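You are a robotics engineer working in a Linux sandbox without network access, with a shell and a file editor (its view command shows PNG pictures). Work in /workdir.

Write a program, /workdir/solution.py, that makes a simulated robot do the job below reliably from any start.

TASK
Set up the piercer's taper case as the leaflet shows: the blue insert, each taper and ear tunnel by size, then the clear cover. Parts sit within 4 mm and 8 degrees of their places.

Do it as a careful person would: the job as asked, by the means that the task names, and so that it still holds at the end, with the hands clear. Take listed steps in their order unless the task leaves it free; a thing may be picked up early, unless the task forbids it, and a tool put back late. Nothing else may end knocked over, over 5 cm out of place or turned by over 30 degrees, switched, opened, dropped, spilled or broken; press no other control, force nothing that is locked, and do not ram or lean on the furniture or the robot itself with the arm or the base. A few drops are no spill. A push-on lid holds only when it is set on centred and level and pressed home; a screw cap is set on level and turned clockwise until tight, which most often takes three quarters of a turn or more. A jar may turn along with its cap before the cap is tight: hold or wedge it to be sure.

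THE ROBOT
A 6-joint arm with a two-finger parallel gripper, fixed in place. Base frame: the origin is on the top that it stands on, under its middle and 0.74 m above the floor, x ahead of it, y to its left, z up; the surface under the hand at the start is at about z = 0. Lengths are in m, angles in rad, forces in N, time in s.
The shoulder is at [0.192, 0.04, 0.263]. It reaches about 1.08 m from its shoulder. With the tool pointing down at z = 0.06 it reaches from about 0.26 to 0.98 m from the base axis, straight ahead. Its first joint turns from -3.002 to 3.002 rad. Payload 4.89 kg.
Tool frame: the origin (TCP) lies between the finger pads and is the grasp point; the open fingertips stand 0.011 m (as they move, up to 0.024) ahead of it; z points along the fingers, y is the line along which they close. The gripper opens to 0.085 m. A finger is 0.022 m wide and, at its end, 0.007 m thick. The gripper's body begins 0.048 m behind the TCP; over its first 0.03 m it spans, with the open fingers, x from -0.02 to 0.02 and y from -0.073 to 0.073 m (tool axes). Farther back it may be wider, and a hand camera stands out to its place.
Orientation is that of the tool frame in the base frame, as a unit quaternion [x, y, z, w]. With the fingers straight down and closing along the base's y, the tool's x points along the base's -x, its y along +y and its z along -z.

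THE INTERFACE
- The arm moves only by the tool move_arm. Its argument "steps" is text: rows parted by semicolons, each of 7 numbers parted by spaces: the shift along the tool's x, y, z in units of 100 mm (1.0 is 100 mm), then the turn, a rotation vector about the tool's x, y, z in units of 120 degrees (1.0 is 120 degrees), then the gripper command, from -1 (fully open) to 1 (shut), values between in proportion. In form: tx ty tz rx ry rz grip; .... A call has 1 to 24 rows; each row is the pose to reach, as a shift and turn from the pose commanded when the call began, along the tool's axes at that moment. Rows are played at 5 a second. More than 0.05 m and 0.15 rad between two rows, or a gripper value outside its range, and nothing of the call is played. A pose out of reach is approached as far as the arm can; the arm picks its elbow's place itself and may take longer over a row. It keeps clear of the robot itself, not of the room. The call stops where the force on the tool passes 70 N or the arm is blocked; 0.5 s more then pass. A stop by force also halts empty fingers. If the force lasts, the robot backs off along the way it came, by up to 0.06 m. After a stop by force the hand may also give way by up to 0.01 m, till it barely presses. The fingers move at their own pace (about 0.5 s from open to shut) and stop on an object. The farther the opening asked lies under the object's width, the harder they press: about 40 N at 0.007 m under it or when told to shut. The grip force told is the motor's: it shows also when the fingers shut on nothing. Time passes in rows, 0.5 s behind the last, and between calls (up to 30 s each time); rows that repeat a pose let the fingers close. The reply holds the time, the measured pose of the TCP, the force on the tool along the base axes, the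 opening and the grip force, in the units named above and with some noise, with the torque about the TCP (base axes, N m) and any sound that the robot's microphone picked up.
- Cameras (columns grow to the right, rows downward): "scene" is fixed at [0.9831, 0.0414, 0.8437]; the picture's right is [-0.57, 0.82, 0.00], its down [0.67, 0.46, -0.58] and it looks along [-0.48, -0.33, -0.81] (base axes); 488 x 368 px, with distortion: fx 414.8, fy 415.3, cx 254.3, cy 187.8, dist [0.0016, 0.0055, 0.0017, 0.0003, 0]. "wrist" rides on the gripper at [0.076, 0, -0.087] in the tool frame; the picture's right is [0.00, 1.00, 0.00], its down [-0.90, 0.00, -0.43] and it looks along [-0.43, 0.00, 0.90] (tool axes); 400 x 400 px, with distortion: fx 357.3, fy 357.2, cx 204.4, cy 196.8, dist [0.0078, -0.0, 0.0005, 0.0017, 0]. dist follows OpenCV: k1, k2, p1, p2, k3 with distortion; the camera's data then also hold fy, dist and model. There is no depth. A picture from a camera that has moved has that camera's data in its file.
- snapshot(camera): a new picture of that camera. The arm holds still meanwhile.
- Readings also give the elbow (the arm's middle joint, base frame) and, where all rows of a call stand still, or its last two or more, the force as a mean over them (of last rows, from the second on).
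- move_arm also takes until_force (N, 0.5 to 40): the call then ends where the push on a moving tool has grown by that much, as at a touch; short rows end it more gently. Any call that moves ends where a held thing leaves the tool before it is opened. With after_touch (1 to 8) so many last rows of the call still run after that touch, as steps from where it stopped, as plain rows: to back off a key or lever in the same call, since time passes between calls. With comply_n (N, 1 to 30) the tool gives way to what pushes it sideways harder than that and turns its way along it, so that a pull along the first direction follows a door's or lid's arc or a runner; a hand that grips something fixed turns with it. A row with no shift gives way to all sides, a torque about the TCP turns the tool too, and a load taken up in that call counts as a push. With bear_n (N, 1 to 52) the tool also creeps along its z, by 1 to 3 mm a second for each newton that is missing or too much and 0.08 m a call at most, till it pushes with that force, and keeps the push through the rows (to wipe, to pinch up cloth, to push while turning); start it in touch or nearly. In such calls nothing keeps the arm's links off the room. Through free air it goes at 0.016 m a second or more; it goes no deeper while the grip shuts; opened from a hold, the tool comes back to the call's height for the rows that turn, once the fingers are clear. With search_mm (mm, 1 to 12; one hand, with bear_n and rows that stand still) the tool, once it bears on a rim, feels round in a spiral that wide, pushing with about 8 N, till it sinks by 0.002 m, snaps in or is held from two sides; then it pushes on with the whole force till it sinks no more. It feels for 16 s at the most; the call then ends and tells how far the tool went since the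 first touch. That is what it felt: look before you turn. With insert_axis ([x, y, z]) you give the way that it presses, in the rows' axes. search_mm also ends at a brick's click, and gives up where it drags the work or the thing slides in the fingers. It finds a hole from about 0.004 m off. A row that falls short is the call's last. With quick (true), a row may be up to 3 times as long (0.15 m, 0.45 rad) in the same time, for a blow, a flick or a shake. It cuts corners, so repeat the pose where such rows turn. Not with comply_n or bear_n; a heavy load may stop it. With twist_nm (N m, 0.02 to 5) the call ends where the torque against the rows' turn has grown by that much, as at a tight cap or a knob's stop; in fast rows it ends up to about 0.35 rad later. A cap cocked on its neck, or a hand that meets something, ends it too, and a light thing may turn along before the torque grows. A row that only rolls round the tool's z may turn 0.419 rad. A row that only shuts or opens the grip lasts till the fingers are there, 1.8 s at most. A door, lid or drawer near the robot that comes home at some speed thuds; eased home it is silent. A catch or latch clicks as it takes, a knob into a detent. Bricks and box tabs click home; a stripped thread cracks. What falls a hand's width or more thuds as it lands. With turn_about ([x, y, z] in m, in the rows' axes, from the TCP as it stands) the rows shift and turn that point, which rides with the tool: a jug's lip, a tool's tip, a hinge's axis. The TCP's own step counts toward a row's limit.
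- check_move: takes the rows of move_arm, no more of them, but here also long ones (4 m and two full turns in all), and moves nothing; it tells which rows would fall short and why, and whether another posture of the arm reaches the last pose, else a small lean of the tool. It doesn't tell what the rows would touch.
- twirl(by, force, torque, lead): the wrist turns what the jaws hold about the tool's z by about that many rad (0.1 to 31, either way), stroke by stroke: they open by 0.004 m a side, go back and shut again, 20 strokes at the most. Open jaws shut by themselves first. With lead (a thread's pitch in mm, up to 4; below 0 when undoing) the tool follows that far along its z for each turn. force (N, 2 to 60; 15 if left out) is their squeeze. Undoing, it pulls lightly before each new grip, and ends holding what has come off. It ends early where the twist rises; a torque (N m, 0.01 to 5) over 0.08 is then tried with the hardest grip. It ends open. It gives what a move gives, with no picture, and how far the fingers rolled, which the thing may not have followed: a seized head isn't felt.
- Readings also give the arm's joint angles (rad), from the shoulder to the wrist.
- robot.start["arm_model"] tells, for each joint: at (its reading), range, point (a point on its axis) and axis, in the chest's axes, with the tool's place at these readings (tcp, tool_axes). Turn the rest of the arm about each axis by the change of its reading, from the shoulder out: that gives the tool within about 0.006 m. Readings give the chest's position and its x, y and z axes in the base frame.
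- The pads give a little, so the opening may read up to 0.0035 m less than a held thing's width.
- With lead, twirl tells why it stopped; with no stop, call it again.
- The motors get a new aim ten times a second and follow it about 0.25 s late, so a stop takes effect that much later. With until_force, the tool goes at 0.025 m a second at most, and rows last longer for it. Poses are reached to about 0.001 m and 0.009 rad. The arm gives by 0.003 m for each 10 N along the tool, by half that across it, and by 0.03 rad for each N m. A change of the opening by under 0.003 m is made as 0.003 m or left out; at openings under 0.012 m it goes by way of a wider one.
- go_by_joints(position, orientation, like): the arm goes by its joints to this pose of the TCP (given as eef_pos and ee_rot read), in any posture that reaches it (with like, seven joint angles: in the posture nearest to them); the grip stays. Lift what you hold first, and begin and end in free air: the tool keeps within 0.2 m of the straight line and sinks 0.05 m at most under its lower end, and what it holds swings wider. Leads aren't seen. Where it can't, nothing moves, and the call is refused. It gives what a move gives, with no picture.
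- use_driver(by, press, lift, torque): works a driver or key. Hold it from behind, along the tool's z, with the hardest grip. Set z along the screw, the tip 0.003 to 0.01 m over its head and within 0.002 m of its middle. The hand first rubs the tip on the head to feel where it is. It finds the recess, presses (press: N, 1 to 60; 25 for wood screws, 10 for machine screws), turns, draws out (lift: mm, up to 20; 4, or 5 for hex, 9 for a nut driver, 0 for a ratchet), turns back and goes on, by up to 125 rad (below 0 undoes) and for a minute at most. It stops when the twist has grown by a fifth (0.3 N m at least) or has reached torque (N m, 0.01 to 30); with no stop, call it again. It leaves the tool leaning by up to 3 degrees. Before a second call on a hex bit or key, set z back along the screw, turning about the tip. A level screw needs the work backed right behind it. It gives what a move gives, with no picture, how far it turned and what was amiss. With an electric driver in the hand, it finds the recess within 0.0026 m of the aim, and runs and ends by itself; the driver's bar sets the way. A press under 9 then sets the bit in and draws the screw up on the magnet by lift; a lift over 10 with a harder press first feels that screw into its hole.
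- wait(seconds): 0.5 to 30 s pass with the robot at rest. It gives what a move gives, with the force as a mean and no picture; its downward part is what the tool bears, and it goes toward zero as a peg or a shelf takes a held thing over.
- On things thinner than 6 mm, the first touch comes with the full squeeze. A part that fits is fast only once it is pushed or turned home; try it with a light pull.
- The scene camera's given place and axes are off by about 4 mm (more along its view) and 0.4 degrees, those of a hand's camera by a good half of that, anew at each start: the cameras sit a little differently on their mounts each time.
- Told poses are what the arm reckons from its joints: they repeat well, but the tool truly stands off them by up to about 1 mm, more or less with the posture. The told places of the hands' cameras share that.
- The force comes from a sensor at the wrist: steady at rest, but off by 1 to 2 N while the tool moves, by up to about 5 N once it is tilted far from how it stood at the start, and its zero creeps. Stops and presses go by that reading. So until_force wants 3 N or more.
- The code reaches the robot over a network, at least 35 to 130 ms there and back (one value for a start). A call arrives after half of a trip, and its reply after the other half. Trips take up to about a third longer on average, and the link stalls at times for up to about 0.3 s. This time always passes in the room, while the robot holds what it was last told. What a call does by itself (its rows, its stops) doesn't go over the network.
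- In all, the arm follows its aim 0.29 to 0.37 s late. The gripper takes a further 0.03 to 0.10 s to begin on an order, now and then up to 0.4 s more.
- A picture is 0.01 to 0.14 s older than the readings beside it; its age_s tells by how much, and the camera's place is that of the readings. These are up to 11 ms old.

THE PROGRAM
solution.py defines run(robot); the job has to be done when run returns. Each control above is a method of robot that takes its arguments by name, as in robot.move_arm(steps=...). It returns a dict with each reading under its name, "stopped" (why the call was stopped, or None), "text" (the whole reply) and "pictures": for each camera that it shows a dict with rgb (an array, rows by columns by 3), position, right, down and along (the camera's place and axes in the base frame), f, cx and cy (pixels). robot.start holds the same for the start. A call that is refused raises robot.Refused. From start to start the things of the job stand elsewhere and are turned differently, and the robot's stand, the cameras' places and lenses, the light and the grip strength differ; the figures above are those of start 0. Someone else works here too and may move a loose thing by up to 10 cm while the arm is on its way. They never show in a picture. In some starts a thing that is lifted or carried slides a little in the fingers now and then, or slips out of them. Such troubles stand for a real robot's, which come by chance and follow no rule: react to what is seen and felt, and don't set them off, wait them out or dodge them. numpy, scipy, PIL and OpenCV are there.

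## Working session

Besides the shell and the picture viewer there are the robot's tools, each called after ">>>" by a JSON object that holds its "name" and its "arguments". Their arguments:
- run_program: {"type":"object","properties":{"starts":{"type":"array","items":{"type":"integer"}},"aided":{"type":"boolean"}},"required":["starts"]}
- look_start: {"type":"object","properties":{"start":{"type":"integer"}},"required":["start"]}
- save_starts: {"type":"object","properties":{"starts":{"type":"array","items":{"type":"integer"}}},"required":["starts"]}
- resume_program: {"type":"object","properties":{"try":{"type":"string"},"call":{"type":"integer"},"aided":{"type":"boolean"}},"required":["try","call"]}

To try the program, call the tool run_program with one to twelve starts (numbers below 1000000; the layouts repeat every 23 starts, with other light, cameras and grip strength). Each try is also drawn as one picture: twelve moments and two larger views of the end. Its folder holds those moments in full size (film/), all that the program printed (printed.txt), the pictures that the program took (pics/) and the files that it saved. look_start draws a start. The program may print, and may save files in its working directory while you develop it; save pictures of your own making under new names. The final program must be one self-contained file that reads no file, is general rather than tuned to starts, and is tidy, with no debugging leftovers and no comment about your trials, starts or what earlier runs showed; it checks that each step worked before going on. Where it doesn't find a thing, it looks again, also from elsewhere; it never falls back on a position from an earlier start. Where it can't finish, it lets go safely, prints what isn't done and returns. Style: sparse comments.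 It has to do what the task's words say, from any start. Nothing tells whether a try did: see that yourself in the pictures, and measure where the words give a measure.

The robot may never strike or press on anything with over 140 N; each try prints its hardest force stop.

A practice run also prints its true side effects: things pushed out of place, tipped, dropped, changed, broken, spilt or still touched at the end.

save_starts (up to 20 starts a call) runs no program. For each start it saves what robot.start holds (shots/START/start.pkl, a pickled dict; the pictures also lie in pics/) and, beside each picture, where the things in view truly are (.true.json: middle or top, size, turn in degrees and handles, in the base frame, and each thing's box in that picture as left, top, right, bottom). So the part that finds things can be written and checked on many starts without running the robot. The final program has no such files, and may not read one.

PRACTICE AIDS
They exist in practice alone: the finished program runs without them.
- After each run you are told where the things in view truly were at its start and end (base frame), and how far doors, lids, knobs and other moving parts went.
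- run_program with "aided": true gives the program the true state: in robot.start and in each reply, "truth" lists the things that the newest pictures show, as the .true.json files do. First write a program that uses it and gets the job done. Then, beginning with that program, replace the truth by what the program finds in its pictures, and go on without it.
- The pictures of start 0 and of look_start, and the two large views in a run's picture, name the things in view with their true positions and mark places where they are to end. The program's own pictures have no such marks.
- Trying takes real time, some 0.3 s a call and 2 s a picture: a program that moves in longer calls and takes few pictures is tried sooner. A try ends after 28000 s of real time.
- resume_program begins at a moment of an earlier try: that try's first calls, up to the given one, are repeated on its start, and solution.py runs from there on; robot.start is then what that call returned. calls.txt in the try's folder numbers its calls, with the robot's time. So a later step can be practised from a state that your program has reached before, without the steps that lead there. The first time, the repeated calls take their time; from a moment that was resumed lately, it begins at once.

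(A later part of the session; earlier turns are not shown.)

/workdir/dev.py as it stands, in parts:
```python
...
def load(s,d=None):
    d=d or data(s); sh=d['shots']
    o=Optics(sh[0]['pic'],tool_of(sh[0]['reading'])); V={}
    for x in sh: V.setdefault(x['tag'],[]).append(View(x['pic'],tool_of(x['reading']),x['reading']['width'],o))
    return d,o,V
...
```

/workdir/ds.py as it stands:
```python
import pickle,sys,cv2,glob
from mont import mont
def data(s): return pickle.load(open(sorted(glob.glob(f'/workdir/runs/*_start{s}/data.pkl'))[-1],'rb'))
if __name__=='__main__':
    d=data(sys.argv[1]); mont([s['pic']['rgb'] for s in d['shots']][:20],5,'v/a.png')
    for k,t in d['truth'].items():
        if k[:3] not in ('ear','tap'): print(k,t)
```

```bash
cd /workdir && cat src/c_view.py src/d_shape.py
```

```text
# ---------------------------------------------------------------- pictures

Tint = namedtuple("Tint", "hue strength pure")
CELL = 0.002
CHART_CORNER, CHART_SIZE = np.array([-0.1, -0.7]), (650, 520)


def blur(image, sigma):
    return cv2.GaussianBlur(image, (0, 0), sigma)


def corners(low, high):
    return grid(*zip(low, high))


class Optics:
    """The hand camera's true seat and its colour cast."""

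    def __init__(self, picture, tool):
        self.mount = Frame(camera_axes(picture).T @ (picture["position"] - tool.p), np.eye(3))
        self.casts = []

    @property
    def cast(self):
        return np.median(self.casts[:12], 0)


def camera_axes(picture):
    return Rotation.from_matrix(np.stack([picture[k] for k in ("right", "down", "along")], 1)).as_matrix()


class View:
    def __init__(self, picture, tool, width, optics):
        self.rgb, self.tool, self.optics = picture["rgb"], tool, optics
        self.seat = Frame(tool.p, camera_axes(picture))
        self.f = picture["f"]
        self.scale = np.array([self.f, picture.get("fy", self.f)])
        self.centre = np.array([picture["cx"], picture["cy"]])
        self.dist = picture.get("dist", np.zeros(5))
        self.clear = np.pad(np.ones(np.subtract(self.rgb.shape[:2], 6), np.uint8), 3)
        self.hide([tool(corners(*box)) for box in hand_boxes(width)[:-2]], 22 if width > 0.08 else 1)
        colours = self.rgb[self.clear > 0][::7] + np.float32(1)
        self.level = np.median(colours)
        optics.casts.append(np.median(colours / colours.mean(1, keepdims=True), 0))
        self.layers = {}

    @property
    def camera(self):
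        return self.seat @ self.optics.mount

    def project(self, points):
        local = self.camera.inv()(points)
        x, y = np.moveaxis(local[..., :2] / np.maximum(local[..., 2:], 0.01), -1, 0).clip(-2, 2)
        k1, k2, p1, p2, _ = self.dist
        r2 = x * x + y * y
        k = 1 + k1 * r2 + k2 * r2 * r2 + 2 * (p1 * y + p2 * x)
        return np.stack([x * k + p2 * r2, y * k + p1 * r2], -1) * self.scale + self.centre

    def hide(self, hulls, margin):
        for hull in hulls:
            outline = cv2.convexHull(np.round(self.project(hull)).astype(np.int32))
            cv2.fillConvexPoly(self.clear, outline, 0)
            cv2.polylines(self.clear, [outline], True, 0, 2 * margin)

    def without(self, hulls):
        view = copy.copy(self)
        view.clear = self.clear.copy()
        view.hide(hulls, 3)
        return view

    def shows(self, pixels):
        u, v = np.moveaxis(np.round(pixels).astype(int), -1, 0)
        return self.clear[v.clip(0, len(self.clear) - 1), u.clip(0, self.clear.shape[1] - 1)] > 0

    def layer(self, tint):
        """Per pixel: how much of the tint it has, then the logarithms of red, green and blue."""
        if tint not in self.layers:
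            image = blur(self.rgb / (self.optics.cast * self.level).astype(np.float32), 0.6)
            r, g, b = cv2.split(image)
            chroma = (r - (g + b) / 2 + 0.866j * (g - b)) * np.exp(-1j * np.radians(tint.hue))
            if tint.pure:
                amount = np.maximum(chroma.real - 1.5 * np.abs(chroma.imag), 0)
            else:
                amount = blur(chroma.real * g / (g * g + 0.2), 0.7)
            self.layers = {tint: np.dstack([amount / tint.strength, np.log(image + 0.08)]).astype(np.float32)}
        return self.layers[tint]

    def darkness(self, size):
        """How much darker each pixel is than the ground round it."""
        brightness = self.layer(WARM)[..., 1:].max(2)
        return cv2.morphologyEx(brightness, cv2.MORPH_BLACKHAT, np.ones((size, size), np.uint8))


def chart(views, paint, heights):
    """Lays paint(view) on level planes; gives the mean over the views, at the height where it is least."""
    images = [np.dstack([paint(view) * view.clear, view.clear]).astype(np.float32) for view in views]
    means = []
    for z in heights:
        total = 0
        for view, image in zip(views, images):
            world = view.camera.inv()
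            lens = np.r_[np.c_[np.diag(view.scale), view.centre], [[0, 0, 1]]]
            plane = np.c_[world.R[:, :2] * CELL, world(np.r_[CHART_CORNER, z])]
            total = total + cv2.warpPerspective(image, lens @ plane, CHART_SIZE,
                                                flags=cv2.INTER_LINEAR | cv2.WARP_INVERSE_MAP)
        means.append(total[..., 0] / (total[..., 1] + 0.05))
    return np.min(means, 0)


def peaks(score, count, apart):
    """The best cells of a chart, as their places and their indices."""
    score = score.copy()
    for _ in range(count):
        cell = cv2.minMaxLoc(score)[3]
        yield CHART_CORNER + CELL * np.array(cell), cell[::-1]
        cv2.circle(score, cell, int(apart / CELL), -1e3, -1)


WARM = Tint(45, 0.05, False)
TEAL = Tint(165, 0.03, False)
COLOURS = [Tint(hue, 0.4, True) for hue in (274, 213, 144, 43, 337)] + [WARM]


# ---------------------------------------------------------------- the things

# Edges: the thing's tint ends, anything changes, it is darker inside, a dark line, a bright line.
TINT, STEP, SHADE, LINE, GLEAM = range(5)
COLUMNS = np.array([-88, -56, -22, 13, 49, 86]) * MM
FLOOR, PEG_ROW, INSERT_ROW, BOARD_TOP = np.array([4, -24, 22, 6]) * MM


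class Edges(namedtuple("Edges", "points tangents outward kinds")):
    def where(self, keep):
        return Edges(*(part[keep] for part in self))


def join(parts):
    return Edges(*map(np.concatenate, zip(*parts)))


def spokes(count):
    angles = (np.arange(count) + 0.5) * 2 * np.pi / count
    return np.c_[np.cos(angles), np.sin(angles), 0 * angles]


def circle(centre, radius, kind, rise=0.0, count=24):
    out = spokes(count)
    return Edges(centre + radius * out, np.cross(UP, out), out + rise * UP, np.full(count, kind))


def segment(a, b, outward, kind, pitch):
    count = max(2, int(np.linalg.norm(b - a) / pitch))
    points = a + np.outer((np.arange(count) + 0.5) / count, b - a)
    return Edges(points, np.tile(b - a, (count, 1)), np.tile(outward, (count, 1)), np.full(count, kind))


def rectangle(centre, half, kind, pitch):
    ends = centre + np.array([[1, 1, 0], [-1, 1, 0], [-1, -1, 0], [1, -1, 0]]) * np.r_[half[:2], 0]
    return join([segment(a, b, np.cross(b - a, UP), kind, pitch) for a, b in zip(ends, np.roll(ends, -1, 0))])


def box_outline(low, high, eye, kind, pitch):
    """The edges of a box that part the faces turned to the eye from the others."""
    faces = [(axis, side, np.eye(3)[axis] * (2 * side - 1)) for axis in range(3) for side in (0, 1)]
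    seen = [(eye - (low, high)[side]) @ normal > 0 for _, side, normal in faces]
    parts = []
    for (i, s, first), front in zip(faces, seen):
        for (j, t, second), also in zip(faces, seen):
            if front and not also and i != j:
                ends = np.array([low, high])
                ends[:, i], ends[:, j] = ends[s, i], ends[t, j]
                parts.append(segment(*ends, first + second, kind, pitch))
    return join(parts)


def box_skin(low, high, pitch):
    points = grid(*(np.linspace(a, b, int((b - a) / pitch) + 2) for a, b in zip(low, high)))
    return points[np.any((points == low) | (points == high), 1)]


class Block:
    """A shape that stands level. Sizes are in mm; its origin is the middle of its underside."""
    round = False
    turns = np.radians(np.arange(0, 180, 3))

    def __init__(self, size, tint, faint):
        self.size, self.tint, self.faint = np.array(size) * MM, tint, faint
        self.high = self.size * [0.5, 0.5, 1]
        self.low = self.high - self.size
        self.hull = corners(self.low, self.high)
        self.skin = box_skin(self.low, self.high, 5 * MM)

    def edges(self, eye):
        return box_outline(self.low, self.high, eye, TINT, 6 * MM)

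    def chart(self, views):
        return chart(views, self.paint, (0, self.size[2]))

    def paint(self, view):
        return (view.layer(self.tint)[..., 0] - self.faint).clip(-0.4, 0.4)

    def pattern(self, points):
        """What the chart should and should not show round the origin."""
        outside = np.max(np.abs(points) - self.high[:2], -1)
        return outside < 0, (outside > 0) & (outside < 12 * MM)


class Insert(Block):
    turns = np.radians(np.arange(0, 360, 3))

    def __init__(self):
        super().__init__((214, 38, 15), COLOURS[1], 0.7)
        self.width = self.size[1]

    def edges(self, eye):
        holes = [circle([x, 0, self.size[2]], (5.5 + i) * MM, SHADE) for i, x in enumerate(COLUMNS)]
        return join([box_outline(self.low, self.high, eye, TINT, 4 * MM), *holes])


class Case(Block):
    turns = Insert.turns

    def __init__(self):
        super().__init__((242, 116, 14), WARM, 0)
        ribs = rectangle([0, INSERT_ROW, 7.5 * MM], np.array([109.5, 21.5]) * MM, GLEAM, 5 * MM)
        parts = [ribs.where(np.any(np.abs(ribs.points[:, :2] - [0, INSERT_ROW]) < [0.098, 0.013], 1)),
                 rectangle(12 * MM * UP, np.array([119.7, 56.6]) * MM, GLEAM, 7 * MM)]
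        walls = self.skin[np.any(np.abs(self.skin[:, :2]) == self.high[:2], 1) | (self.skin[:, 2] == 0)]
        skin = [walls.clip([-1, -1, FLOOR], 1), parts[0].points]
        for i, x in enumerate(COLUMNS):
            label = np.array([x, -44 * MM, FLOOR + 0.3 * MM])
            peg = circle([x, PEG_ROW, self.size[2]], (2 + i) * MM, STEP, count=8 + 3 * i)
            letters = rectangle(label + np.array([5.1, -0.45, 0]) * MM, np.array([6.4, 1.9]) * MM, SHADE, 1.2 * MM)
            digits = rectangle(label + np.array([-7.6, 0.05, 0]) * MM, np.array([3.5, 2.55]) * MM, SHADE, 1.5 * MM)
            parts += [peg, letters, digits]
            skin.append(peg.points)
        self.marks, self.skin = join(parts), np.concatenate(skin)

    def edges(self, eye):
        return self.marks

    def chart(self, views):
        return chart(views, lambda view: view.darkness(7).clip(0, 0.3), [7 * MM])

    def pattern(self, points):
        gap = KDTree(self.marks.points[:, :2]).query(points)[0]
        return gap < 4 * MM, (gap > 6 * MM) & (gap < 20 * MM)


class Cover(Block):
    def __init__(self):
        super().__init__((233, 107, 90), TEAL, 0.6)
        self.width = 16 * MM
        handle = np.array([[-26, -8, 90], [26, 8, 116]]) * MM
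        self.hull = np.r_[self.hull, corners(*handle)]
        self.skin = np.r_[self.skin, box_skin(*handle, 5 * MM)]

    def edges(self, eye):
        handle = rectangle(116 * MM * UP, np.array([23.5, 5.5]) * MM, STEP, 1.2 * MM)
        return join([super().edges(eye), handle])


class Leaflet(Block):
    """It stands like a tent, with the printed side toward its -y."""
    turns = Insert.turns

    def __init__(self):
        super().__init__((420, 193, 265), WARM, 0.6)
        skin = box_skin(self.low, self.high, 12 * MM)
        self.hull, self.skin = (np.c_[p[:, 0], p[:, 1] * (1 - p[:, 2] / self.size[2]), p[:, 2]] for p in (self.hull, skin))

    def edges(self, eye):
        feet, ridge = self.hull[[0, 4]], self.hull[[1, 5]]
        sides = [segment(a, b, a * [1, 0, 0], TINT, 8 * MM) for a, b in zip(feet, ridge)]
        return join([segment(*feet, feet.mean(0), TINT, 8 * MM), *sides])

    def chart(self, views):
        return chart(views, self.paint, [0])

    def pattern(self, points):
        front = points[..., 1] < self.low[1] + 0.03
        return [part & front for part in super().pattern(points)]


class Round:
    """A turned shape, given by heights and radii in mm; its origin is the middle of its foot."""
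    round = True
    bore = 0.0

    def __init__(self, number, heights, radii):
        self.number, self.tint = number, COLOURS[number]
        self.steel = self.tint is WARM
        self.heights, self.radii = np.array(heights) * MM, np.array(radii) * MM
        self.length = self.heights[-1]
        levels = np.linspace(0, self.length, int(self.length / 0.004) + 1)
        self.hull = self.skin = np.concatenate([self.radius(z) * spokes(12) + z * UP for z in levels])

    def radius(self, z):
        return np.interp(z, self.heights, self.radii)

    def contour(self, eye, levels, kind):
        """The lines along which the side turns away from the eye."""
        r = self.radius(levels)
        slope = (self.radius(levels + 1e-4) - r) / 1e-4
        cosine = (r + slope * (eye[2] - levels)) / (np.hypot(*eye[:2]) + 1e-9)
        sides = []
        for angle in heading(eye) + np.outer([1, -1], np.arccos(cosine.clip(-1, 1))):
            out = np.c_[np.cos(angle), np.sin(angle), 0 * angle]
            side = Edges(r[:, None] * out + np.outer(levels, UP), slope[:, None] * out + UP, out, np.full(len(r), kind))
            sides.append(side.where(np.abs(cosine) < 0.95))
        return join(sides)

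    def visible(self, edges, eye):
        """Leaves out what the shape hides itself, and outline that lies in front of it."""
        probes = edges.points + 0.4 * MM * unit(edges.outward) * np.where(edges.kinds == SHADE, -1, 1)[:, None]
        steps = np.linspace(-1, 1, 60) ** 3 * 1.2 * self.length
        x, y, z = (probes[:, None] + steps[:, None] * unit(eye - probes)[:, None]).T
        r = np.hypot(x, y)
        solid = (z > 0) & (z < self.length) & (r < self.radius(z)) & (r > self.bore)
        return edges.where(~solid[steps > 0].any(0) & ~(solid.any(0) & (edges.kinds == TINT)))


class Taper(Round):
    def __init__(self, number):
        super().__init__(number, (0, 32, 69.3 + 2.8 * number), (5 + number, 5 + number, 2.1))
        self.width = (11.7 + 2 * number) * MM
        self.middle = 24 * MM

    def edges(self, eye):
        side = STEP if self.steel else TINT
        levels = np.r_[13, 16, 24, 32.5:self.length / MM:5] * MM
        rings = [circle(z * MM * UP, self.width / 2 - 0.6 * MM, LINE) for z in (20, 28)]
        tip = circle(self.length * UP, self.radii[-1], side, 1, 8)
        return self.visible(join([self.contour(eye, levels, side), tip, *rings]), eye)


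class Tunnel(Round):
    def __init__(self, number):
        super().__init__(number, (0, 4, 12, 16), np.array([6.85, 5, 5, 6.85]) + number)
        self.width, self.bore = 2 * self.radii[0], (4.05 + number) * MM
        self.middle = self.length / 2

    def edges(self, eye):
        side = STEP if self.steel else TINT
        parts = [self.contour(eye, np.array([2, 5, 7, 9, 11, 14]) * MM, side)]
        for z, rise in ((0, -1), (self.length, 1)):
            parts += [circle(z * UP, self.width / 2, side, rise), circle(z * UP, self.bore, SHADE, -rise)]
        return self.visible(join(parts), eye)
```

```bash
cd /workdir && cat src/e_fit.py src/f_find.py src/dev_log.py dev.py t2.py
```

```text
# ---------------------------------------------------------------- fitting a shape to pictures

Fit = namedtuple("Fit", "frame quality")


class Trace:
    """A shape's edges as one view should show them."""

    def __init__(self, shape, frame, view):
        camera = view.camera
        edges = shape.edges(frame.inv()(camera.p))
        self.view, self.image, self.kinds = view, view.layer(shape.tint), edges.kinds
        self.points = frame(edges.points)
        normals = unit(np.cross(edges.tangents @ frame.R.T, self.points - camera.p))
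        self.normals = normals * np.sign(np.sum(normals * (edges.outward @ frame.R.T), 1, keepdims=True))
        flat = self.normals @ camera.R[:, :2]
        self.across = unit(flat)
        self.pixel = (self.points - camera.p) @ camera.R[:, 2] * np.linalg.norm(flat, axis=1) / view.f
        self.pixels = view.project(self.points)
        self.shown = view.shows(self.pixels)

    def respond(self, pixels):
        """How plainly each edge shows at these pixels; 1 is plain."""
        span = np.where(self.kinds >= LINE, np.maximum(1.8, 1.5 * MM / (np.abs(self.pixel) + 1e-6)), 1.2)
        inner, middle, outer = (cv2.remap(self.image, (pixels + (k * span)[:, None] * self.across).astype(np.float32),
                                          None, cv2.INTER_LINEAR) for k in (-1, 0, 1))
        inside, on, outside = (np.maximum(np.maximum(s[..., 1], s[..., 2]), s[..., 3]) for s in (inner, middle, outer))
        change = inner - outer
        return np.choose(self.kinds, [change[..., 0] / 0.6, np.linalg.norm(change[..., 1:], axis=-1) / 0.35,
                                      (outside - inside) / 0.2, (np.minimum(inside, outside) - on) / 0.15,
                                      (on - np.maximum(inside, outside)) / 0.15])

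    def offsets(self, reach):
        """How far outward each edge really lies, and how sure that is."""
        steps = np.arange(-reach - 1, reach + 1.1, 0.33)[:, None]
        response = self.respond(self.pixels + steps[..., None] * self.across)
        best = np.argmax(np.tanh(response / 2) * np.exp(-0.3 * (steps / reach) ** 2), 0)
        top = response[best, np.arange(len(best))]
        share = np.maximum(response - 0.7 * top, 0) * (np.abs(steps - steps[best, 0]) < 1.5)
        offset = (share * steps).sum(0) / (share.sum(0) + 1e-9)
        return offset, np.tanh(np.maximum(top, 0)) ** 2 * self.shown * (np.abs(offset) < reach)


def facing(views, shape, frame):
    return [view for view in views if view.shows(view.project(frame(shape.skin[::7]))).mean() > 0.15]


def slide(shape, frame, views, reach=0.0, step=1.5 * MM):
    """The best of all level shifts of a frame within reach."""
    steps = np.arange(-int(reach / step), int(reach / step) + 1) * step
    shifts = grid(steps, steps, [0.0])
    total, count = np.zeros(len(shifts)), 20.0
    for view in views:
        trace = Trace(shape, frame, view)
        pixels = view.project(trace.points + shifts[:, None])
        shown = view.shows(pixels)
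        total, count = total + (np.tanh(trace.respond(pixels)) * shown).sum(1), count + shown.sum(1)
    best = np.argmax(total / count)
    return Fit(frame.moved(shifts[best]), (total / count)[best])


def refine(shape, seed, views, spread, axes=np.eye(3), reaches=(4, 3, 2, 1.5, 1.5), mount_spread=None):
    """Pulls a frame onto the edges in the views. Spread is how far it is free to shift (mm) and to
    turn (degrees) about the axes; with mount_spread the camera's seat is corrected along with it."""
    freedom = np.r_[spread, np.zeros(6) if mount_spread is None else mount_spread]
    freedom = freedom * np.tile(np.repeat([MM, np.radians(1)], 3), 2)
    pivot = seed(shape.hull.mean(0))
    frame, change = seed, np.zeros(12)
    for reach in reaches if views else ():
        rows, misses, weights = [], [], []
        for view in views:
            trace, camera = Trace(shape, frame, view), view.camera
            offset, sure = trace.offsets(reach)
            n, points = trace.normals, trace.points
            rows.append(np.c_[n @ axes, np.cross(points - pivot, n) @ axes, -n @ camera.R,
                              -np.cross(points - camera.p, n) @ camera.R] * freedom / trace.pixel[:, None])
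            misses.append(offset)
            weights.append(sure)
        J, miss, sure = map(np.concatenate, (rows, misses, weights))
        step, weight = np.zeros(12), sure
        for _ in range(4):
            step = np.linalg.solve(J.T * weight @ J + np.eye(12), J.T * weight @ miss - change)
            weight = sure / (1 + ((miss - J @ step) / (0.3 * reach)) ** 2)
        change += step
        shift, turn, _, _ = (change * freedom).reshape(4, 3)
        turn = rot(axes @ turn)
        frame = Frame(pivot + axes @ shift + turn @ (seed.p - pivot), turn @ seed.R)
        if mount_spread is not None:
            _, _, shift, turn = (step * freedom).reshape(4, 3)
            views[0].optics.mount = views[0].optics.mount @ Frame(shift, rot(turn))
    return slide(shape, frame, views)


def best_of(fits):
    return max(fits, key=lambda fit: fit.quality, default=Fit(None, -1.0))


def calibrate(shape, frame, views):
    """Finds the camera's seat from views of one thing with the wrist rolled differently."""
    optics, seen, turns = views[0].optics, [], np.radians([0, -0.8, 0.8, -1.6, 1.6])
    for view in views:
        tries = [frame.moved(z * MM * UP, turn * UP) for z in range(-9, 10, 3) for turn in turns]
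        rough = best_of(slide(shape, start, [view], 14 * MM, 1.2 * MM) for start in tries)
        seen.append(refine(shape, rough.frame, [view], (2, 2, 3, 0, 0, 1)).frame)
        frame, turns = Frame(frame.p, seen[-1].R), [0.0]
    rows = np.concatenate([np.c_[np.eye(3)[:, :2], -view.seat.R] for view in views])
    both = np.linalg.lstsq(rows, np.concatenate([own.p - frame.p for own in seen]), rcond=None)[0]
    optics.mount = optics.mount.moved(both[2:])
    return refine(shape, frame.moved(np.r_[both[:2], 0]), views, (3, 3, 0, 0, 0, 1),
                  reaches=(3, 3, 2, 2, 1.5, 1.5), mount_spread=[2] * 3 + [0.2] * 3)


# ---------------------------------------------------------------- finding things

LEVEL = np.array([1, 1, 0, 0, 0, 1])


def standing(place, z, yaw=0.0):
    return Frame(np.r_[place[:2], z], spin(yaw))


def tilt(frame):
    return np.arccos(np.clip(frame.R[2, 2], -1, 1))


def block_seeds(shape, views, count):
    """Where the shape's pattern matches the chart best."""
    image = shape.chart(views)
    half = int((np.hypot(*shape.high[:2]) + 0.02) / CELL)
    steps = np.arange(-half, half + 1) * CELL
    wanted, unwanted = shape.pattern(np.dstack(np.meshgrid(steps, steps)))
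    pattern = blur((wanted / wanted.sum() - unwanted / unwanted.sum()).astype(np.float32), 0.8)
    best, yaws = np.full_like(image, -9), np.zeros_like(image)
    for yaw in shape.turns:
        turned = cv2.warpAffine(pattern, cv2.getRotationMatrix2D((half, half), -np.degrees(yaw), 1), pattern.shape)
        score = cv2.filter2D(image, -1, turned, borderType=cv2.BORDER_CONSTANT)
        yaws[score > best] = yaw
        best = np.maximum(best, score)
    return [standing(place, 0, yaws[cell]) for place, cell in peaks(best, count, 0.03)]


def settle_block(shape, seed, views, reach, turns=(0,)):
    views = facing(views, shape, seed)
    rough = best_of(slide(shape, seed.moved(0, np.radians(turn) * UP), views, reach) for turn in turns)
    return refine(shape, rough.frame, views, 3 * LEVEL)


def find_block(shape, views):
    seeds = block_seeds(shape, views, 3)
    if isinstance(shape, Insert):
        seeds += [seed.moved(0, np.pi * UP) for seed in seeds]
    return best_of(settle_block(shape, seed, views, 6 * MM, (-1.5, 0, 1.5)) for seed in seeds)


def round_seeds(shape, views, lying):
    """Spots of the shape's colour, or dark spots for the steel ones."""
    height = shape.width / 2 if lying else shape.middle + 3 * MM
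    if shape.steel:
        size = 7 if isinstance(shape, Taper) else 21
        image = chart(views, lambda view: view.darkness(size).clip(0, 0.6), [height])
    else:
        image = chart(views, lambda view: view.layer(shape.tint)[..., 0].clip(0, 1), [height])
    radius = shape.width / 2 / CELL
    score = blur(image, 0.7 * radius) - blur(image, 2 * radius)
    return [place for place, cell in peaks(score, 14 if shape.steel else 5, 0.015) if score[cell] > 0.005]


def resting(shape, place, floor, lean=0.0, yaw=0.0):
    """The shape with its middle over a place, leaning that much toward yaw, and touching the floor."""
    R = spin(yaw) @ rot([0, lean, 0])
    return Frame(np.r_[place[:2] - shape.middle * R[:2, 2], floor - (shape.hull @ R[2]).min()], R)


def settle_round(shape, place, views, floors, reach, lying):
    if isinstance(shape, Taper):
        leans = [(np.pi / 2, yaw) for yaw in np.arange(32) * np.pi / 16] if lying else [(0, 0)]
    elif lying:
        leans = [(np.pi / 2, yaw) for yaw in np.arange(8) * np.pi / 8]
    else:
        leans = [(0, 0)] + [(0.4, yaw) for yaw in np.arange(6) * np.pi / 3]
    seeds = [resting(shape, place, floor, *lean) for floor in floors for lean in leans]
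    views = facing(views, shape, seeds[0])
    rough = sorted((slide(shape, seed, views, reach) for seed in seeds), key=lambda fit: -fit.quality)
    spread = (3, 3, 3, 8, 8, 8)
    return best_of(refine(shape, fit.frame, views, spread, reaches=(3, 2, 2, 1.5, 1.5)) for fit in rough[:3])



import pickle, time as _time
_LOG = open('log.txt', 'w')
def log(*a):
    print(*a, file=_LOG, flush=True)
np.set_printoptions(precision=1, suppress=True, linewidth=200)
import pickle,glob,sys,time,numpy as np,cv2
from mont import mont
from ds import data
import os
for f in ('a_head','b_arm','c_view','d_shape','e_fit','f_find'):
    if os.path.exists(f'/workdir/src/{f}.py'): exec(compile(open(f'/workdir/src/{f}.py').read(),f'/workdir/src/{f}.py','exec'))
np.set_printoptions(precision=2,suppress=True,linewidth=200)
S=(46,47,50,51,55,58,61,62,64,66)
def tool_of(r): return Frame(np.array(r['eef_pos']),Rotation.from_quat(r['ee_rot']).as_matrix())
def load(s,d=None):
    d=d or data(s); sh=d['shots']
    o=Optics(sh[0]['pic'],tool_of(sh[0]['reading'])); V={}
    for x in sh: V.setdefault(x['tag'],[]).append(View(x['pic'],tool_of(x['reading']),x['reading']['width'],o))
    return d,o,V
def gray(a,lo,hi): return cv2.cvtColor(np.clip((a-lo)/(hi-lo)*255,0,255).astype(np.uint8),cv2.COLOR_GRAY2RGB)
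def level(x,y,z,yaw): return Frame(np.array([x,y,z],float),spin(yaw))
def tframe(t,shape):
    c=np.array(t['centre']); yaw=np.radians(t['yaw'])
    if not shape.round: return level(c[0],c[1],max(0,c[2]-t['size'][2]/2) if c[2]-t['size'][2]/2>.002 else 0,yaw)
    R=spin(yaw)@rot([0,np.radians(t['tilt']),0]); return Frame(c-R[:,2]*shape.length/2,R)
def overlay(view,items,centre=None,half=None,out=400):
    if centre is None: c=np.array([199.5,199.5]); half=200
    else: c=view.project(centre)
    k=out/(2*half); M=np.array([[k,0,out/2-k*c[0]],[0,k,out/2-k*c[1]]])
    im=cv2.warpAffine(view.rgb,M,(out,out),flags=cv2.INTER_CUBIC)
    for shape,frame in items:
        tr=Trace(shape,frame,view)
        for p,kd,sh in zip(tr.pixels,tr.kinds,tr.shown):
            q=M@np.r_[p,1]
            if sh: cv2.circle(im,tuple(int(v*16) for v in q),18,[(255,255,0),(0,255,0),(255,0,0),(0,255,255),(255,0,255)][kd],-1,cv2.LINE_AA,4)
    return im
def ortho(view,frame,z,w,h,res):
    u=(np.arange(int(w/res))+.5)*res-w/2; v=h/2-(np.arange(int(h/res))+.5)*res
    U,Vv=np.meshgrid(u,v); uv=view.project(frame(np.stack([U,Vv,0*U+z],-1)))
    return cv2.remap(view.rgb/(view.optics.cast*view.level).astype(np.float32),uv.astype(np.float32),None,cv2.INTER_CUBIC),view.shows(uv)
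def calibrated(s,fresh=False):
    d,o,V=load(s); C=Case(); f=tframe(d['truth']['taper case'],C); v=V['taper case']
    if os.path.exists(f'cache/{s}.pkl') and not fresh:
        m,f,q=pickle.load(open(f'cache/{s}.pkl','rb')); o.mount=Frame(*m); f=Frame(*f)
    else:
        f,q=calibrate(C,f,v); pickle.dump((tuple(o.mount),tuple(f),q),open(f'cache/{s}.pkl','wb'))
    return d,o,V,f,q
from dev import *
SH={'leaflet':Leaflet(),'taper insert':Insert(),'taper case':Case()}
for s in map(int,sys.argv[1:]):
    d,o,V,f,q=calibrated(s); v=V['survey']; t0=time.time()
    for n,sh in SH.items():
        g=tframe(d['truth'][n],sh)
        if n!='taper case': v=[w.without([g(sh.hull)]) for w in v]
    print(s)
    for cls,nm,base in ((Taper,'taper',12),(Tunnel,'ear tunnel',14)):
        for i in range(6):
            sh=cls(i); t=d['truth'].get(nm+str(base+2*i))
            if t is None: print('  missing',nm,i); continue
            c=np.array(t['centre']); good=[];bad=[]; first=None
            for lying in (0,1):
                for k,p in enumerate(round_seeds(sh,v,lying)):
                    g,q=settle_round(sh,p,v,[3*MM],(21 if lying and cls is Taper else 6)*MM,lying)
                    e=np.linalg.norm(g(sh.length/2*UP)-c)*1e3; dt=np.degrees(tilt(g)); dt=min(dt,180-dt)
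                    (good if e<6 and abs(dt-t['tilt'])<30 else bad).append((round(float(q),2),lying,k,round(float(e),1),round(float(dt))))
            print('  ',nm[:3],i,'tilt',t['tilt'],max(good,default=None),'bad',max(bad,default=None),'' if good and max(good)>max(bad,default=(0,)) else '<<<<<<')
    print(time.time()-t0)
```

```bash
cd /workdir; cat tab.py; cat src/x_collect.py | head -120; ls runs
```

```text
import json,pickle,sys
for s in map(int,sys.argv[1:]):
    st=pickle.load(open(f'shots/{s}/start.pkl','rb'))
    T={}
    for c in ('scene','wrist'):
        for t in json.load(open(f'shots/{s}/pics/000_{c}.true.json'))['things']:
            T[(t['name'],tuple(t['centre']))]=t
    print('start',s,st['eef_pos'],st['ee_rot'],'cam',st['pictures']['scene']['position'])
    o=''
    for t in T.values():
        if t['name']=='twine reel': continue
        n={'taper case':'CASE','taper insert':'INS','taper':'T','ear tunnel':'e','case cover':'COV'}.get(t['name'],t['name'])
        if n in 'Te': n+=str(round(t['size'][0]*1000))
        o+=f" {n}({t['centre'][0]*1000:.0f},{t['centre'][1]*1000:.0f},{t['centre'][2]*1000:.0f}" + (f" y{t['yaw']:.0f}" if n[0] not in 'Te' or t['tilt'] else '') + (f" TILT{t['tilt']}" if t['tilt'] else '')+')'
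    print(o)

CAM = np.array([0.0757, 0, -0.0864]); ALONG = np.array([-0.43, 0, 0.903])
def run(robot):
    a = Arm(robot); shots = []; truth = {}
    def note(r):
        for t in r.get('truth', []):
            truth[t['name'] + (str(round(t['size'][0] * 1000)) if t['name'] in ('taper', 'ear tunnel') else str(round(t['centre'][0], 1)) if t['name'] == 'twine reel' else '')] = t
    note(robot.start)
    def snap(tag):
        r = robot.snapshot(camera='wrist'); note(r)
        shots.append(dict(tag=tag, pic=r['pictures']['wrist'], reading={k: v for k, v in a.reading.items() if k not in ('pictures', 'truth')}, truth=dict(truth)))
    def go(pose, tag, z=0.22):
        if not a.kinematics.solve([pose, pose.raised(z)])[0].all():
            log('unreachable', tag, pose); return False
        try:
            a.move(a.pose.raised(z), pose.raised(z), pose)
        except Trouble as e:
            log('trouble', tag, pose, a.reading['text']); return False
        log(tag, (a.tool.p - pose.p) * 1e3, a.reading['joint angles']); snap(tag); return True
    def aim(tgt, yaw, up, back):
        eye = np.array(tgt) + [0, 0, up] - spin(yaw) @ [back, 0, 0]
        return Pose(eye - Pose(np.zeros(3), yaw, 0).frame(CAM), yaw, 0)
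    a.move(a.pose.raised(0.32))
    S=[(x,-0.27,-np.pi/2,-0.15) for x in (0.22,0.38,0.54,0.70,0.85)]+[(0.87,-0.27,0,-0.05),(0.89,-0.07,0,-0.05)]+[(x,-0.07,-np.pi/2,-0.15) for x in (0.86,0.72,0.58,0.44,0.30)]
    for x, y, yaw, lean in S:
        go(Pose(np.array([x, y, 0.31 if x<0.86 else 0.28]), yaw, lean), 'survey', 0.28)
    def az(p): return heading(p) - 0.3
    for name in ('ear tunnel24', 'taper case', 'taper insert', 'taper22', 'taper12', 'case cover'):
        if name not in truth: log('no', name); continue
        c = np.array(truth[name]['centre']); c[2] = 0
        if name == 'taper case':
            for dy, z in ((-2.4, 0.15), (-0.8, 0.15), (0.8, 0.15), (2.4, 0.15), (2.4, 0.09)): go(Pose(c + [0, 0, z], az(c) + dy, 0.), name, 0.15 if dy > -2 else 0.22)
        elif name == 'taper insert':
            go(aim(c, -np.pi / 2, 0.27, 0.1), name)
        elif name == 'case cover':
            y0 = np.radians(truth[name]['yaw']); y0 = az(c) + wrap(2 * (y0 - az(c))) / 2
            go(aim(c, y0, 0.40, 0.03), name); go(aim(c, y0, 0.25, 0.076), name); go(aim(c, -np.pi / 2, 0.33, 0.13), name)
        elif name.startswith('taper'):
            go(aim(c, az(c), 0.26, 0.04), name) or go(aim(c, az(c), 0.26, 0.12), name); go(aim(c, az(c) - 0.7, 0.22, 0.15), name)
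        else:
            go(aim(c, -np.pi / 2, 0.21, 0.02), name); go(aim(c, -np.pi / 2, 0.19, 0.09), name)
    for name, t in list(truth.items()):
        if name.startswith('ear') and t['tilt'] > 5 and name != 'ear tunnel24':
            c = np.array(t['centre']); c[2] = 0
            go(aim(c, -np.pi / 2, 0.24, 0.02), name); go(aim(c, -np.pi / 2 + 0.5, 0.22, 0.1), name)
    pickle.dump(dict(shots=shots, truth=truth, start={k: v for k, v in robot.start.items()}), open('data.pkl', 'wb'))
002_start1
004_start0
005_start0
006_start24
006_start27
006_start32
007_start0
008_start46
008_start47
008_start50
008_start51
008_start55
008_start58
008_start61
008_start62
008_start64
008_start66
```

View /workdir/start0/pics/000_scene.png

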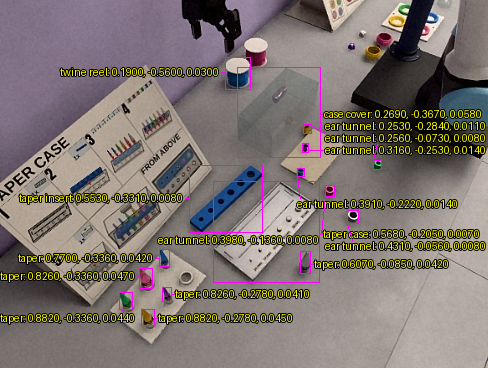

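```bash
cd /workdir && python3 tab.py $(seq 0 22) | cut -c1-520; cat shots/0/pics/000_scene.true.json | head -c 1500
```

```text
start 0 [0.3515, -0.5066, 0.2584] [0.0, 1.0, 0.001, 0.0] cam [0.9831 0.0414 0.8437]
 CASE(568,-205,7 y174) INS(553,-331,8 y173) T12(826,-278,41) e14(316,-253,14) T14(770,-336,42) e16(391,-222,14) T16(882,-336,44) e18(256,-73,8) T18(882,-278,45) e20(253,-284,11 y-114 TILT22) T20(826,-336,47) e22(398,-136,8) T22(607,-85,42) e24(431,-56,8) COV(269,-367,58 y179)
start 1 [0.489, 0.2064, 0.2616] [0.0, 1.0, 0.0, 0.0] cam [0.7541 0.102  1.0276]
 CASE(609,-60,7 y108) INS(621,-286,8 y-169) T12(812,-140,41) e14(341,-169,14) T14(758,-199,42) e16(419,-96,7 y103 TILT90) T16(869,-196,44) e18(282,-166,14) T18(868,-138,45) e20(313,-227,9 y-168 TILT90) T20(814,-198,47) e22(422,-175,11 y-67 TILT21) T22(742,-52,42) e24(417,65,8) COV(332,-328,58 y166)
start 2 [0.6, -0.0749, 0.274] [-0.001, 1.0, 0.0, 0.0] cam [0.8392 0.0155 0.9859]
 CASE(692,-198,7 y-180) INS(721,-336,8 y177) T12(935,-232,41) e14(439,-244,14) T14(925,-312,42) T16(1015,-245,44) e18(435,-35,8) T18(980,-199,45) T20(970,-279,47) e22(493,-245,14) T22(896,-20,42) e24(575,-16,8) COV(383,-376,58 y160) drip board(439,-217,3 y179)
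start 3 [0.6328, -0.0054, 0.3272] [-0.001, 1.0, 0.0, 0.0] cam [0.8188 0.0609 1.025 ]
 CASE(705,-110,7 y43) INS(723,-286,8 y-4) T12(960,-187,41) e14(409,-244,14) T14(891,-229,42) e16(529,-124,8) T16(999,-258,44) e18(463,27,8) T18(1014,-202,45) e20(322,-226,8) T20(945,-244,47) e22(498,-231,14) T22(896,-96,42) COV(425,-390,58 y162) drip board(428,-218,3 y-177)
start 4 [0.3157, -0.4416, 0.317] [0.0, 1.0, 0.0, 0.0] cam [-0.0134  0.4139  0.3119]
 CASE(695,-147,7 y91) INS(717,-351,8 y-24) T12(936,-112,41) e14(446,-303,8) T14(908,-188,42) e16(517,-188,14) T16(1011,-142,44) e18(416,-96,14) T18(987,-89,45) e20(351,-292,8) T20(959,-165,47) e22(517,-312,8) T22(885,-135,48) e24(467,-128,14) COV(426,-406,58 y0)
start 5 [0.6416, -0.0628, 0.3164] [0.0, 1.0, 0.0, 0.0] cam [0.4    0.4988 0.5617]
 CASE(604,-132,7 y139) INS(603,-328,8 y178) T12(851,-230,41) T14(803,-294,42) e16(441,-134,8) T16(914,-280,44) e18(309,-49,8) T18(906,-222,45) e20(235,-254,9 y-97 TILT90) T20(858,-287,47) e22(422,-248,11 y-98 TILT20) T22(824,-84,42) e24(365,-135,8) COV(326,-379,58 y11) drying rack(854,-258,9 y-173)
start 6 [0.4215, -0.2535, 0.3412] [0.0, 1.0, 0.0, 0.0] cam [0.4468 0.1023 1.0415]
 CASE(600,-157,7 y180) INS(613,-279,8 y-164) T12(887,-202,41) e14(334,-169,14) T14(816,-241,42) e16(509,-32,8) T16(923,-274,44) e18(193,-171,8) T18(940,-219,45) e20(299,-184,14) T20(869,-257,47) e22(409,-191,12 y-4 TILT27) T22(771,19,42) e24(374,-103,14) COV(278,-350,58 y-5) drip board(354,-133,3 y-180)
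start 7 [0.4416, -0.2134, 0.332] [0.0, 1.0, -0.001, -0.001] cam [0.5313 0.1606 0.9927]
 CASE(659,-144,7 y-49) INS(667,-345,8 y2) T12(915,-226,41) e14(385,-217,14) T14(867,-291,42) e16(525,-311,8) T16(978,-277,44) e18(375,-80,8) T18(971,-219,45) e20(343,-225,14) T20(922,-284,47) e22(425,-250,12 y36 TILT25) T22(881,-123,42) e24(397,-128,11 y34 TILT19) COV(359,-372,58 y-165) drip board(386,-190,3 y179)
start 8 [0.3246, -0.3527, 0.2519] [-0.001, 1.0, -0.002, 0.002] cam [0.655  0.1155 1.0234]
 CASE(664,-157,7 y85) INS(700,-325,8 y-180) T12(962,-177,41) e14(460,-228,14) T14(897,-225,42) e16(536,-84,8) T16(1007,-244,44) e18(363,-209,8 y97 TILT90) T18(1017,-187,45) e20(348,-160,8) T20(952,-235,47) e22(514,-228,14) T22(813,-135,42) e24(487,-25,8) COV(439,-393,58 y157)
start 9 [0.5446, -0.1926, 0.3367] [0.0, 1.0, 0.0, 0.0] cam [ 0.6257 -0.0489  1.0084]
 CASE(643,-197,7 y62) INS(657,-390,8 y-173) T12(889,-219,41) e14(389,-227,14) T14(816,-253,42) e16(522,-10,8) T16(921,-293,44) e18(344,-166,14) T18(942,-238,45) T20(869,-273,47) e22(469,-211,14) T22(886,-105,11 y163 TILT90) e24(472,-15,8) COV(366,-362,58 y168) drip board(390,-200,3 y178)
start 10 [0.4106, -0.4322, 0.2688] [-0.001, 1.0, 0.0, 0.0] cam [0.6497 0.0171 1.0222]
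 CASE(637,-80,7 y-65) INS(568,-263,8 y2) T12(871,-170,41) e14(348,-156,14) T14(807,-219,42) e16(460,-11,8) T16(917,-236,44) e18(332,-53,8) T18(926,-179,45) e20(306,-178,14) T20(862,-228,47) e22(414,-178,14) T22(841,-80,42) e24(391,-56,8) COV(293,-284,58 y-174) leaflet(618,-471,133 y177)
start 11 [0.4363, -0.3143, 0.3247] [0.0, 1.0, 0.0, 0.0] cam [0.7924 0.0255 1.0047]
 CASE(604,-104,7 y-75) INS(665,-357,8 y-163) T12(907,-219,41) e14(410,-228,14) T14(882,-295,42) e16(464,-174,14) T16(983,-247,44) e18(318,-59,8) T18(958,-195,45) e20(298,-185,8) T20(933,-271,47) e22(464,-228,14) T22(760,-207,42) e24(392,-107,8) COV(369,-336,58 y-174) drip board(410,-201,3 y180)
start 12 [0.3318, -0.4527, 0.331] [0.0, 1.0, 0.0, 0.0] cam [0.4855 0.1283 1.3326]
 CASE(521,-85,7 y-106) INS(501,-294,8 y-171) T12(760,-251,41) e14(270,-262,14) T14(715,-317,42) e16(398,-41,8) T16(825,-298,44) e18(125,-276,8) T18(815,-241,45) e20(236,-284,14) T20(770,-308,47) e22(340,-253,14) T22(678,-58,42) e24(273,-69,8) COV(294,-452,58 y-88)
start 13 [0.4104, -0.4982, 0.2495] [-0.001, 1.0, 0.0, 0.0] cam [0.4837 0.0195 0.9928]
 CASE(616,-190,7 y179) INS(651,-338,8 y-26) T12(877,-246,41) e14(335,-199,14) T14(810,-290,42) e16(422,-174,14) T16(919,-315,44) e18(274,-279,8) T18(932,-258,45) e20(301,-184,14) T20(864,-302,47) e22(459,-204,12 y152 TILT26) T22(751,-31,42) e24(350,-126,14) COV(342,-390,58 y-166)
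start 14 [0.3653, -0.2727, 0.3176] [0.0, 1.0, 0.0, 0.0] cam [0.6679 0.0332 1.0533]
 CASE(579,-73,7 y-65) INS(551,-332,8 y-30) T12(842,-174,41) e14(339,-242,14) T14(783,-229,42) e16(435,-35,8) T16(894,-235,44) e18(265,-61,8) T18(898,-178,45) e20(286,-253,14) T20(839,-232,47) e22(403,-229,14) T22(740,-72,42) e24(357,-20,8) COV(267,-399,58 y179) drip board(334,-216,3 y-169)
start 15 [0.2625, -0.4493, 0.2385] [0.0, 1.0, 0.0, 0.0] cam [0.7801 0.1721 1.3375]
 CASE(616,-164,7 y92) INS(646,-329,8 y0) T12(932,-190,41) e14(509,-282,8) T14(873,-244,42) e16(497,-163,10 y-23 TILT25) T16(984,-251,44) e18(310,-299,8) T18(988,-193,45) e20(385,-255,14) T20(928,-248,47) e22(473,-211,14) T22(843,-126,42) e24(410,-146,12 y113 TILT21) COV(443,-464,58 y93)
start 16 [0.5697, -0.1582, 0.3053] [0.0, 1.0, 0.0, 0.0] cam [0.6355 0.2891 1.3279]
 CASE(564,-110,7 y-89) INS(585,-341,8 y168) T12(858,-295,41) e14(350,-189,14) T14(784,-327,42) e16(383,-79,7 y0 TILT90) T16(887,-371,44) e18(306,-272,8) T18(909,-317,45) e20(288,-161,14) T20(835,-349,47) e22(415,-177,14) T22(733,-122,42) e24(351,-88,13 y-149 TILT29) COV(309,-367,58 y1) drip board(363,-146,3 y176)
start 17 [0.4165, -0.2247, 0.2926] [0.0, 1.0, 0.0, 0.0] cam [0.6985 0.0767 1.0135]
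 CASE(645,-210,7 y171) INS(641,-356,8 y-177) T12(923,-178,41) e14(410,-228,14) T14(845,-197,42) e16(470,-92,8) T16(939,-257,44) e18(353,-58,8) T18(970,-208,45) e20(300,-175,8) T20(892,-227,47) e22(463,-263,11 y-122 TILT19) T22(857,-131,48) e24(393,-35,8) COV(399,-403,58 y178) drip board(410,-201,3 y-180)
start 18 [0.4082, -0.48, 0.2363] [-0.001, 1.0, 0.001, 0.0] cam [0.5656 0.1336 0.9746]
 CASE(709,-142,7 y1) INS(687,-300,8 y-176) T12(944,-213,41) e14(562,-201,8) T14(887,-270,42) e16(533,-272,8) T16(999,-272,44) e18(340,-66,8 y20 TILT90) T18(1000,-214,45) e20(379,-197,11 y19 TILT23) T20(943,-271,47) e22(470,-199,11 y-171 TILT22) T22(926,-112,42) e24(403,-146,14) COV(421,-386,58 y-13)
start 19 [0.5123, -0.121, 0.2829] [0.0, 1.0, 0.0, 0.0] cam [0.8133 0.0427 1.0459]
 CASE(648,-152,7 y-60) INS(621,-341,8 y-177) T12(883,-207,41) e14(413,-256,14) T14(819,-255,42) e16(501,-160,8) T16(929,-273,44) T18(938,-216,45) T20(874,-264,47) e22(504,-231,8) T22(878,-134,42) e24(473,-106,8) COV(349,-354,58 y179) drip board(413,-229,3 y179)
start 20 [0.2472, -0.4057, 0.2978] [0.0, 1.0, 0.0, 0.0] cam [0.3817 0.0051 1.0175]
 CASE(497,-137,7 y-83) INS(493,-330,8 y169) T12(802,-242,41) e14(198,-279,14) T14(722,-255,42) e16(366,-132,8) T16(811,-322,44) e18(174,-218,11 y-1 TILT22) T18(847,-276,45) e20(136,-287,8) T20(767,-288,47) e22(304,-255,14) T22(600,-34,42) e24(251,-194,12 y-156 TILT24) COV(248,-420,58 y-179)
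start 21 [0.3696, -0.3648, 0.2488] [-0.001, 1.0, -0.001, 0.0] cam [ 0.5296 -0.0166  1.0288]
 CASE(609,-231,7 y-179) INS(595,-347,8 y-5) T12(874,-278,41) e14(380,-254,14) T14(795,-292,42) e16(585,-9,8) T16(885,-358,44) e18(320,-138,8) T18(919,-312,45) e20(213,-254,8) T20(840,-325,47) e22(417,-271,14) T22(662,-24,42) e24(451,-55,8) COV(320,-363,58 y-178) drip board(354,-220,3 y179)
start 22 [0.3579, -0.5233, 0.2736] [0.0, 1.0, 0.001, -0.001] cam [0.619  0.0933 1.0228]
 CASE(684,-134,7 y45) INS(691,-335,8 y13) T12(923,-269,41) e14(460,-228,14) T14(882,-339,42) e16(499,-119,8) T16(991,-313,44) e18(412,-62,8) T18(977,-257,45) e20(386,-229,14) T20(936,-326,47) e22(514,-228,14) T22(864,-91,42) e24(513,-57,8) COV(424,-335,58 y178)
{"time_s": 0.0, "things": [{"name": "taper case", "centre": [0.568, -0.205, 0.007], "size": [0.242, 0.116, 0.014], "yaw": 174.0, "tilt": 0, "foot_top_z": [0.0, 0.014], "box": [213, 181, 319, 282]}, {"name": "taper insert", "centre": [0.553, -0.331, 0.008], "size": [0.214, 0.038, 0.015], "yaw": 173.0, "tilt": 0, "foot_top_z": [0.0, 0.015], "box": [189, 165, 262, 232]}, {"name": "taper", "centre": [0.826, -0.278, 0.041], "size": [0.012, 0.012, 0.07], "yaw": 180.0, "tilt": 0, "foot_top_z": [0.006, 0.076], "box": [162, 287, 171, 301]}, {"name": "ear tunnel", "centre": [0.316, -0.253, 0.014], "size": [0.014, 0.013, 0.016], "yaw": 177.0, "tilt": 0, "foot_top_z": [0.006, 0.022], "box": [302, 143, 308, 152]}, {"name": "taper", "centre": [0.77, -0.336, 0.042], "size": [0.014, 0.014, 0.073], "yaw": 180.0, "tilt": 0, "foot_top_z": [0.006, 0.079], "box": [159, 249, 169, 266]}, {"name": "ear tunnel", "centre": [0.391, -0.222, 0.014], "size": [0.016, 0.015, 0.016], "yaw": 112.0, "tilt": 0, "foot_top_z": [0.006, 0.022], "box": [297, 168, 304, 176]}, {"name": "taper",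 "centre": [0.882, -0.336, 0.044], "size": [0.016, 0.016, 0.076], "yaw": 180.0, "tilt": 0, "foot_top_z": [0.006, 0.082], "box": [119, 292, 132, 309]}, {"name": "ear tunnel", "centre": [0.256, -0.073, 0.008], "size": [0.018, 0.017, 0.016], "yaw": -42.0, "tilt": 0, "foot_top_z": [0.0, 0.016], "box": [373, 160, 381, 169]}, {"name": "taper", "centre": [0.882, -0.278, 0.045], "size": [0.018, 0.018, 0.078], "yaw": 180.0, "tilt": 0, "f
```

```bash
cd /workdir && cat mont.py ds.py; python3 -c "
from dev import *
d=pickle.load(open('runs/007_start0/data.pkl','rb'))
print([x['tag'] for x in d['shots']])
ims=[x['pic']['rgb'] for x in d['shots'] if any(k in x['tag'] for k in ('insert hover','insert open','taper1 open','taper1 hover','taper5 hover','tunnel0 hover','tunnel4 hover','tunnel4 open','cover open','cover hover','end','taper1 lifted'))]
print(len(ims))
ims=ims[:12]
while len(ims)<12: ims.append(ims[0]*0)
cv2.imwrite('m.png',cv2.cvtColor(np.vstack([np.hstack(ims[i:i+4]) for i in (0,4,8)]),cv2.COLOR_RGB2BGR))
"
```

```text
import pickle,sys,numpy as np,cv2
def mont(ims,cols,path):
    h=max(i.shape[0] for i in ims); w=max(i.shape[1] for i in ims)
    rows=(len(ims)+cols-1)//cols
    M=np.zeros((rows*h,cols*w,3),np.uint8)
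    for k,i in enumerate(ims):
        M[k//cols*h:k//cols*h+i.shape[0],k%cols*w:k%cols*w+i.shape[1]]=i
    cv2.imwrite(path,M[:,:,::-1])
if __name__=='__main__':
    ims=[pickle.load(open(f'shots/{s}/start.pkl','rb'))['pictures']['scene']['rgb'] for s in range(23)]
    mont(ims[:12],4,'v/a.png'); mont(ims[12:],4,'v/b.png')
    cv2.imwrite('v/s1.png',cv2.resize(ims[1],None,fx=3,fy=3,interpolation=cv2.INTER_CUBIC)[:,:,::-1])
import pickle,sys,cv2,glob
from mont import mont
def data(s): return pickle.load(open(sorted(glob.glob(f'/workdir/runs/*_start{s}/data.pkl'))[-1],'rb'))
if __name__=='__main__':
    d=data(sys.argv[1]); mont([s['pic']['rgb'] for s in d['shots']][:20],5,'v/a.png')
    for k,t in d['truth'].items():
        if k[:3] not in ('ear','tap'): print(k,t)
['insert open', 'insert shut', 'insert lifted', 'insert hover', 'insert in', 'taper0 open', 'taper0 shut', 'taper0 lifted', 'taper0 hover', 'taper0 in', 'taper1 open', 'taper1 shut', 'taper1 lifted', 'taper1 hover', 'taper1 in', 'taper5 open', 'taper5 shut', 'taper5 lifted', 'taper5 hover', 'taper5 in', 'tunnel0 open', 'tunnel0 shut', 'tunnel0 lifted', 'tunnel0 hover', 'tunnel0 in', 'tunnel4 open', 'tunnel4 shut', 'tunnel4 lifted', 'tunnel4 hover', 'tunnel4 in', 'tunnel5 open', 'tunnel5 shut', 'tunnel5 lifted', 'tunnel5 hover', 'tunnel5 in', 'coverside', 'covertop', 'cover open', 'cover shut', 'cover lifted', 'cover high', 'cover hover', 'cover in', 'end']
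12
```

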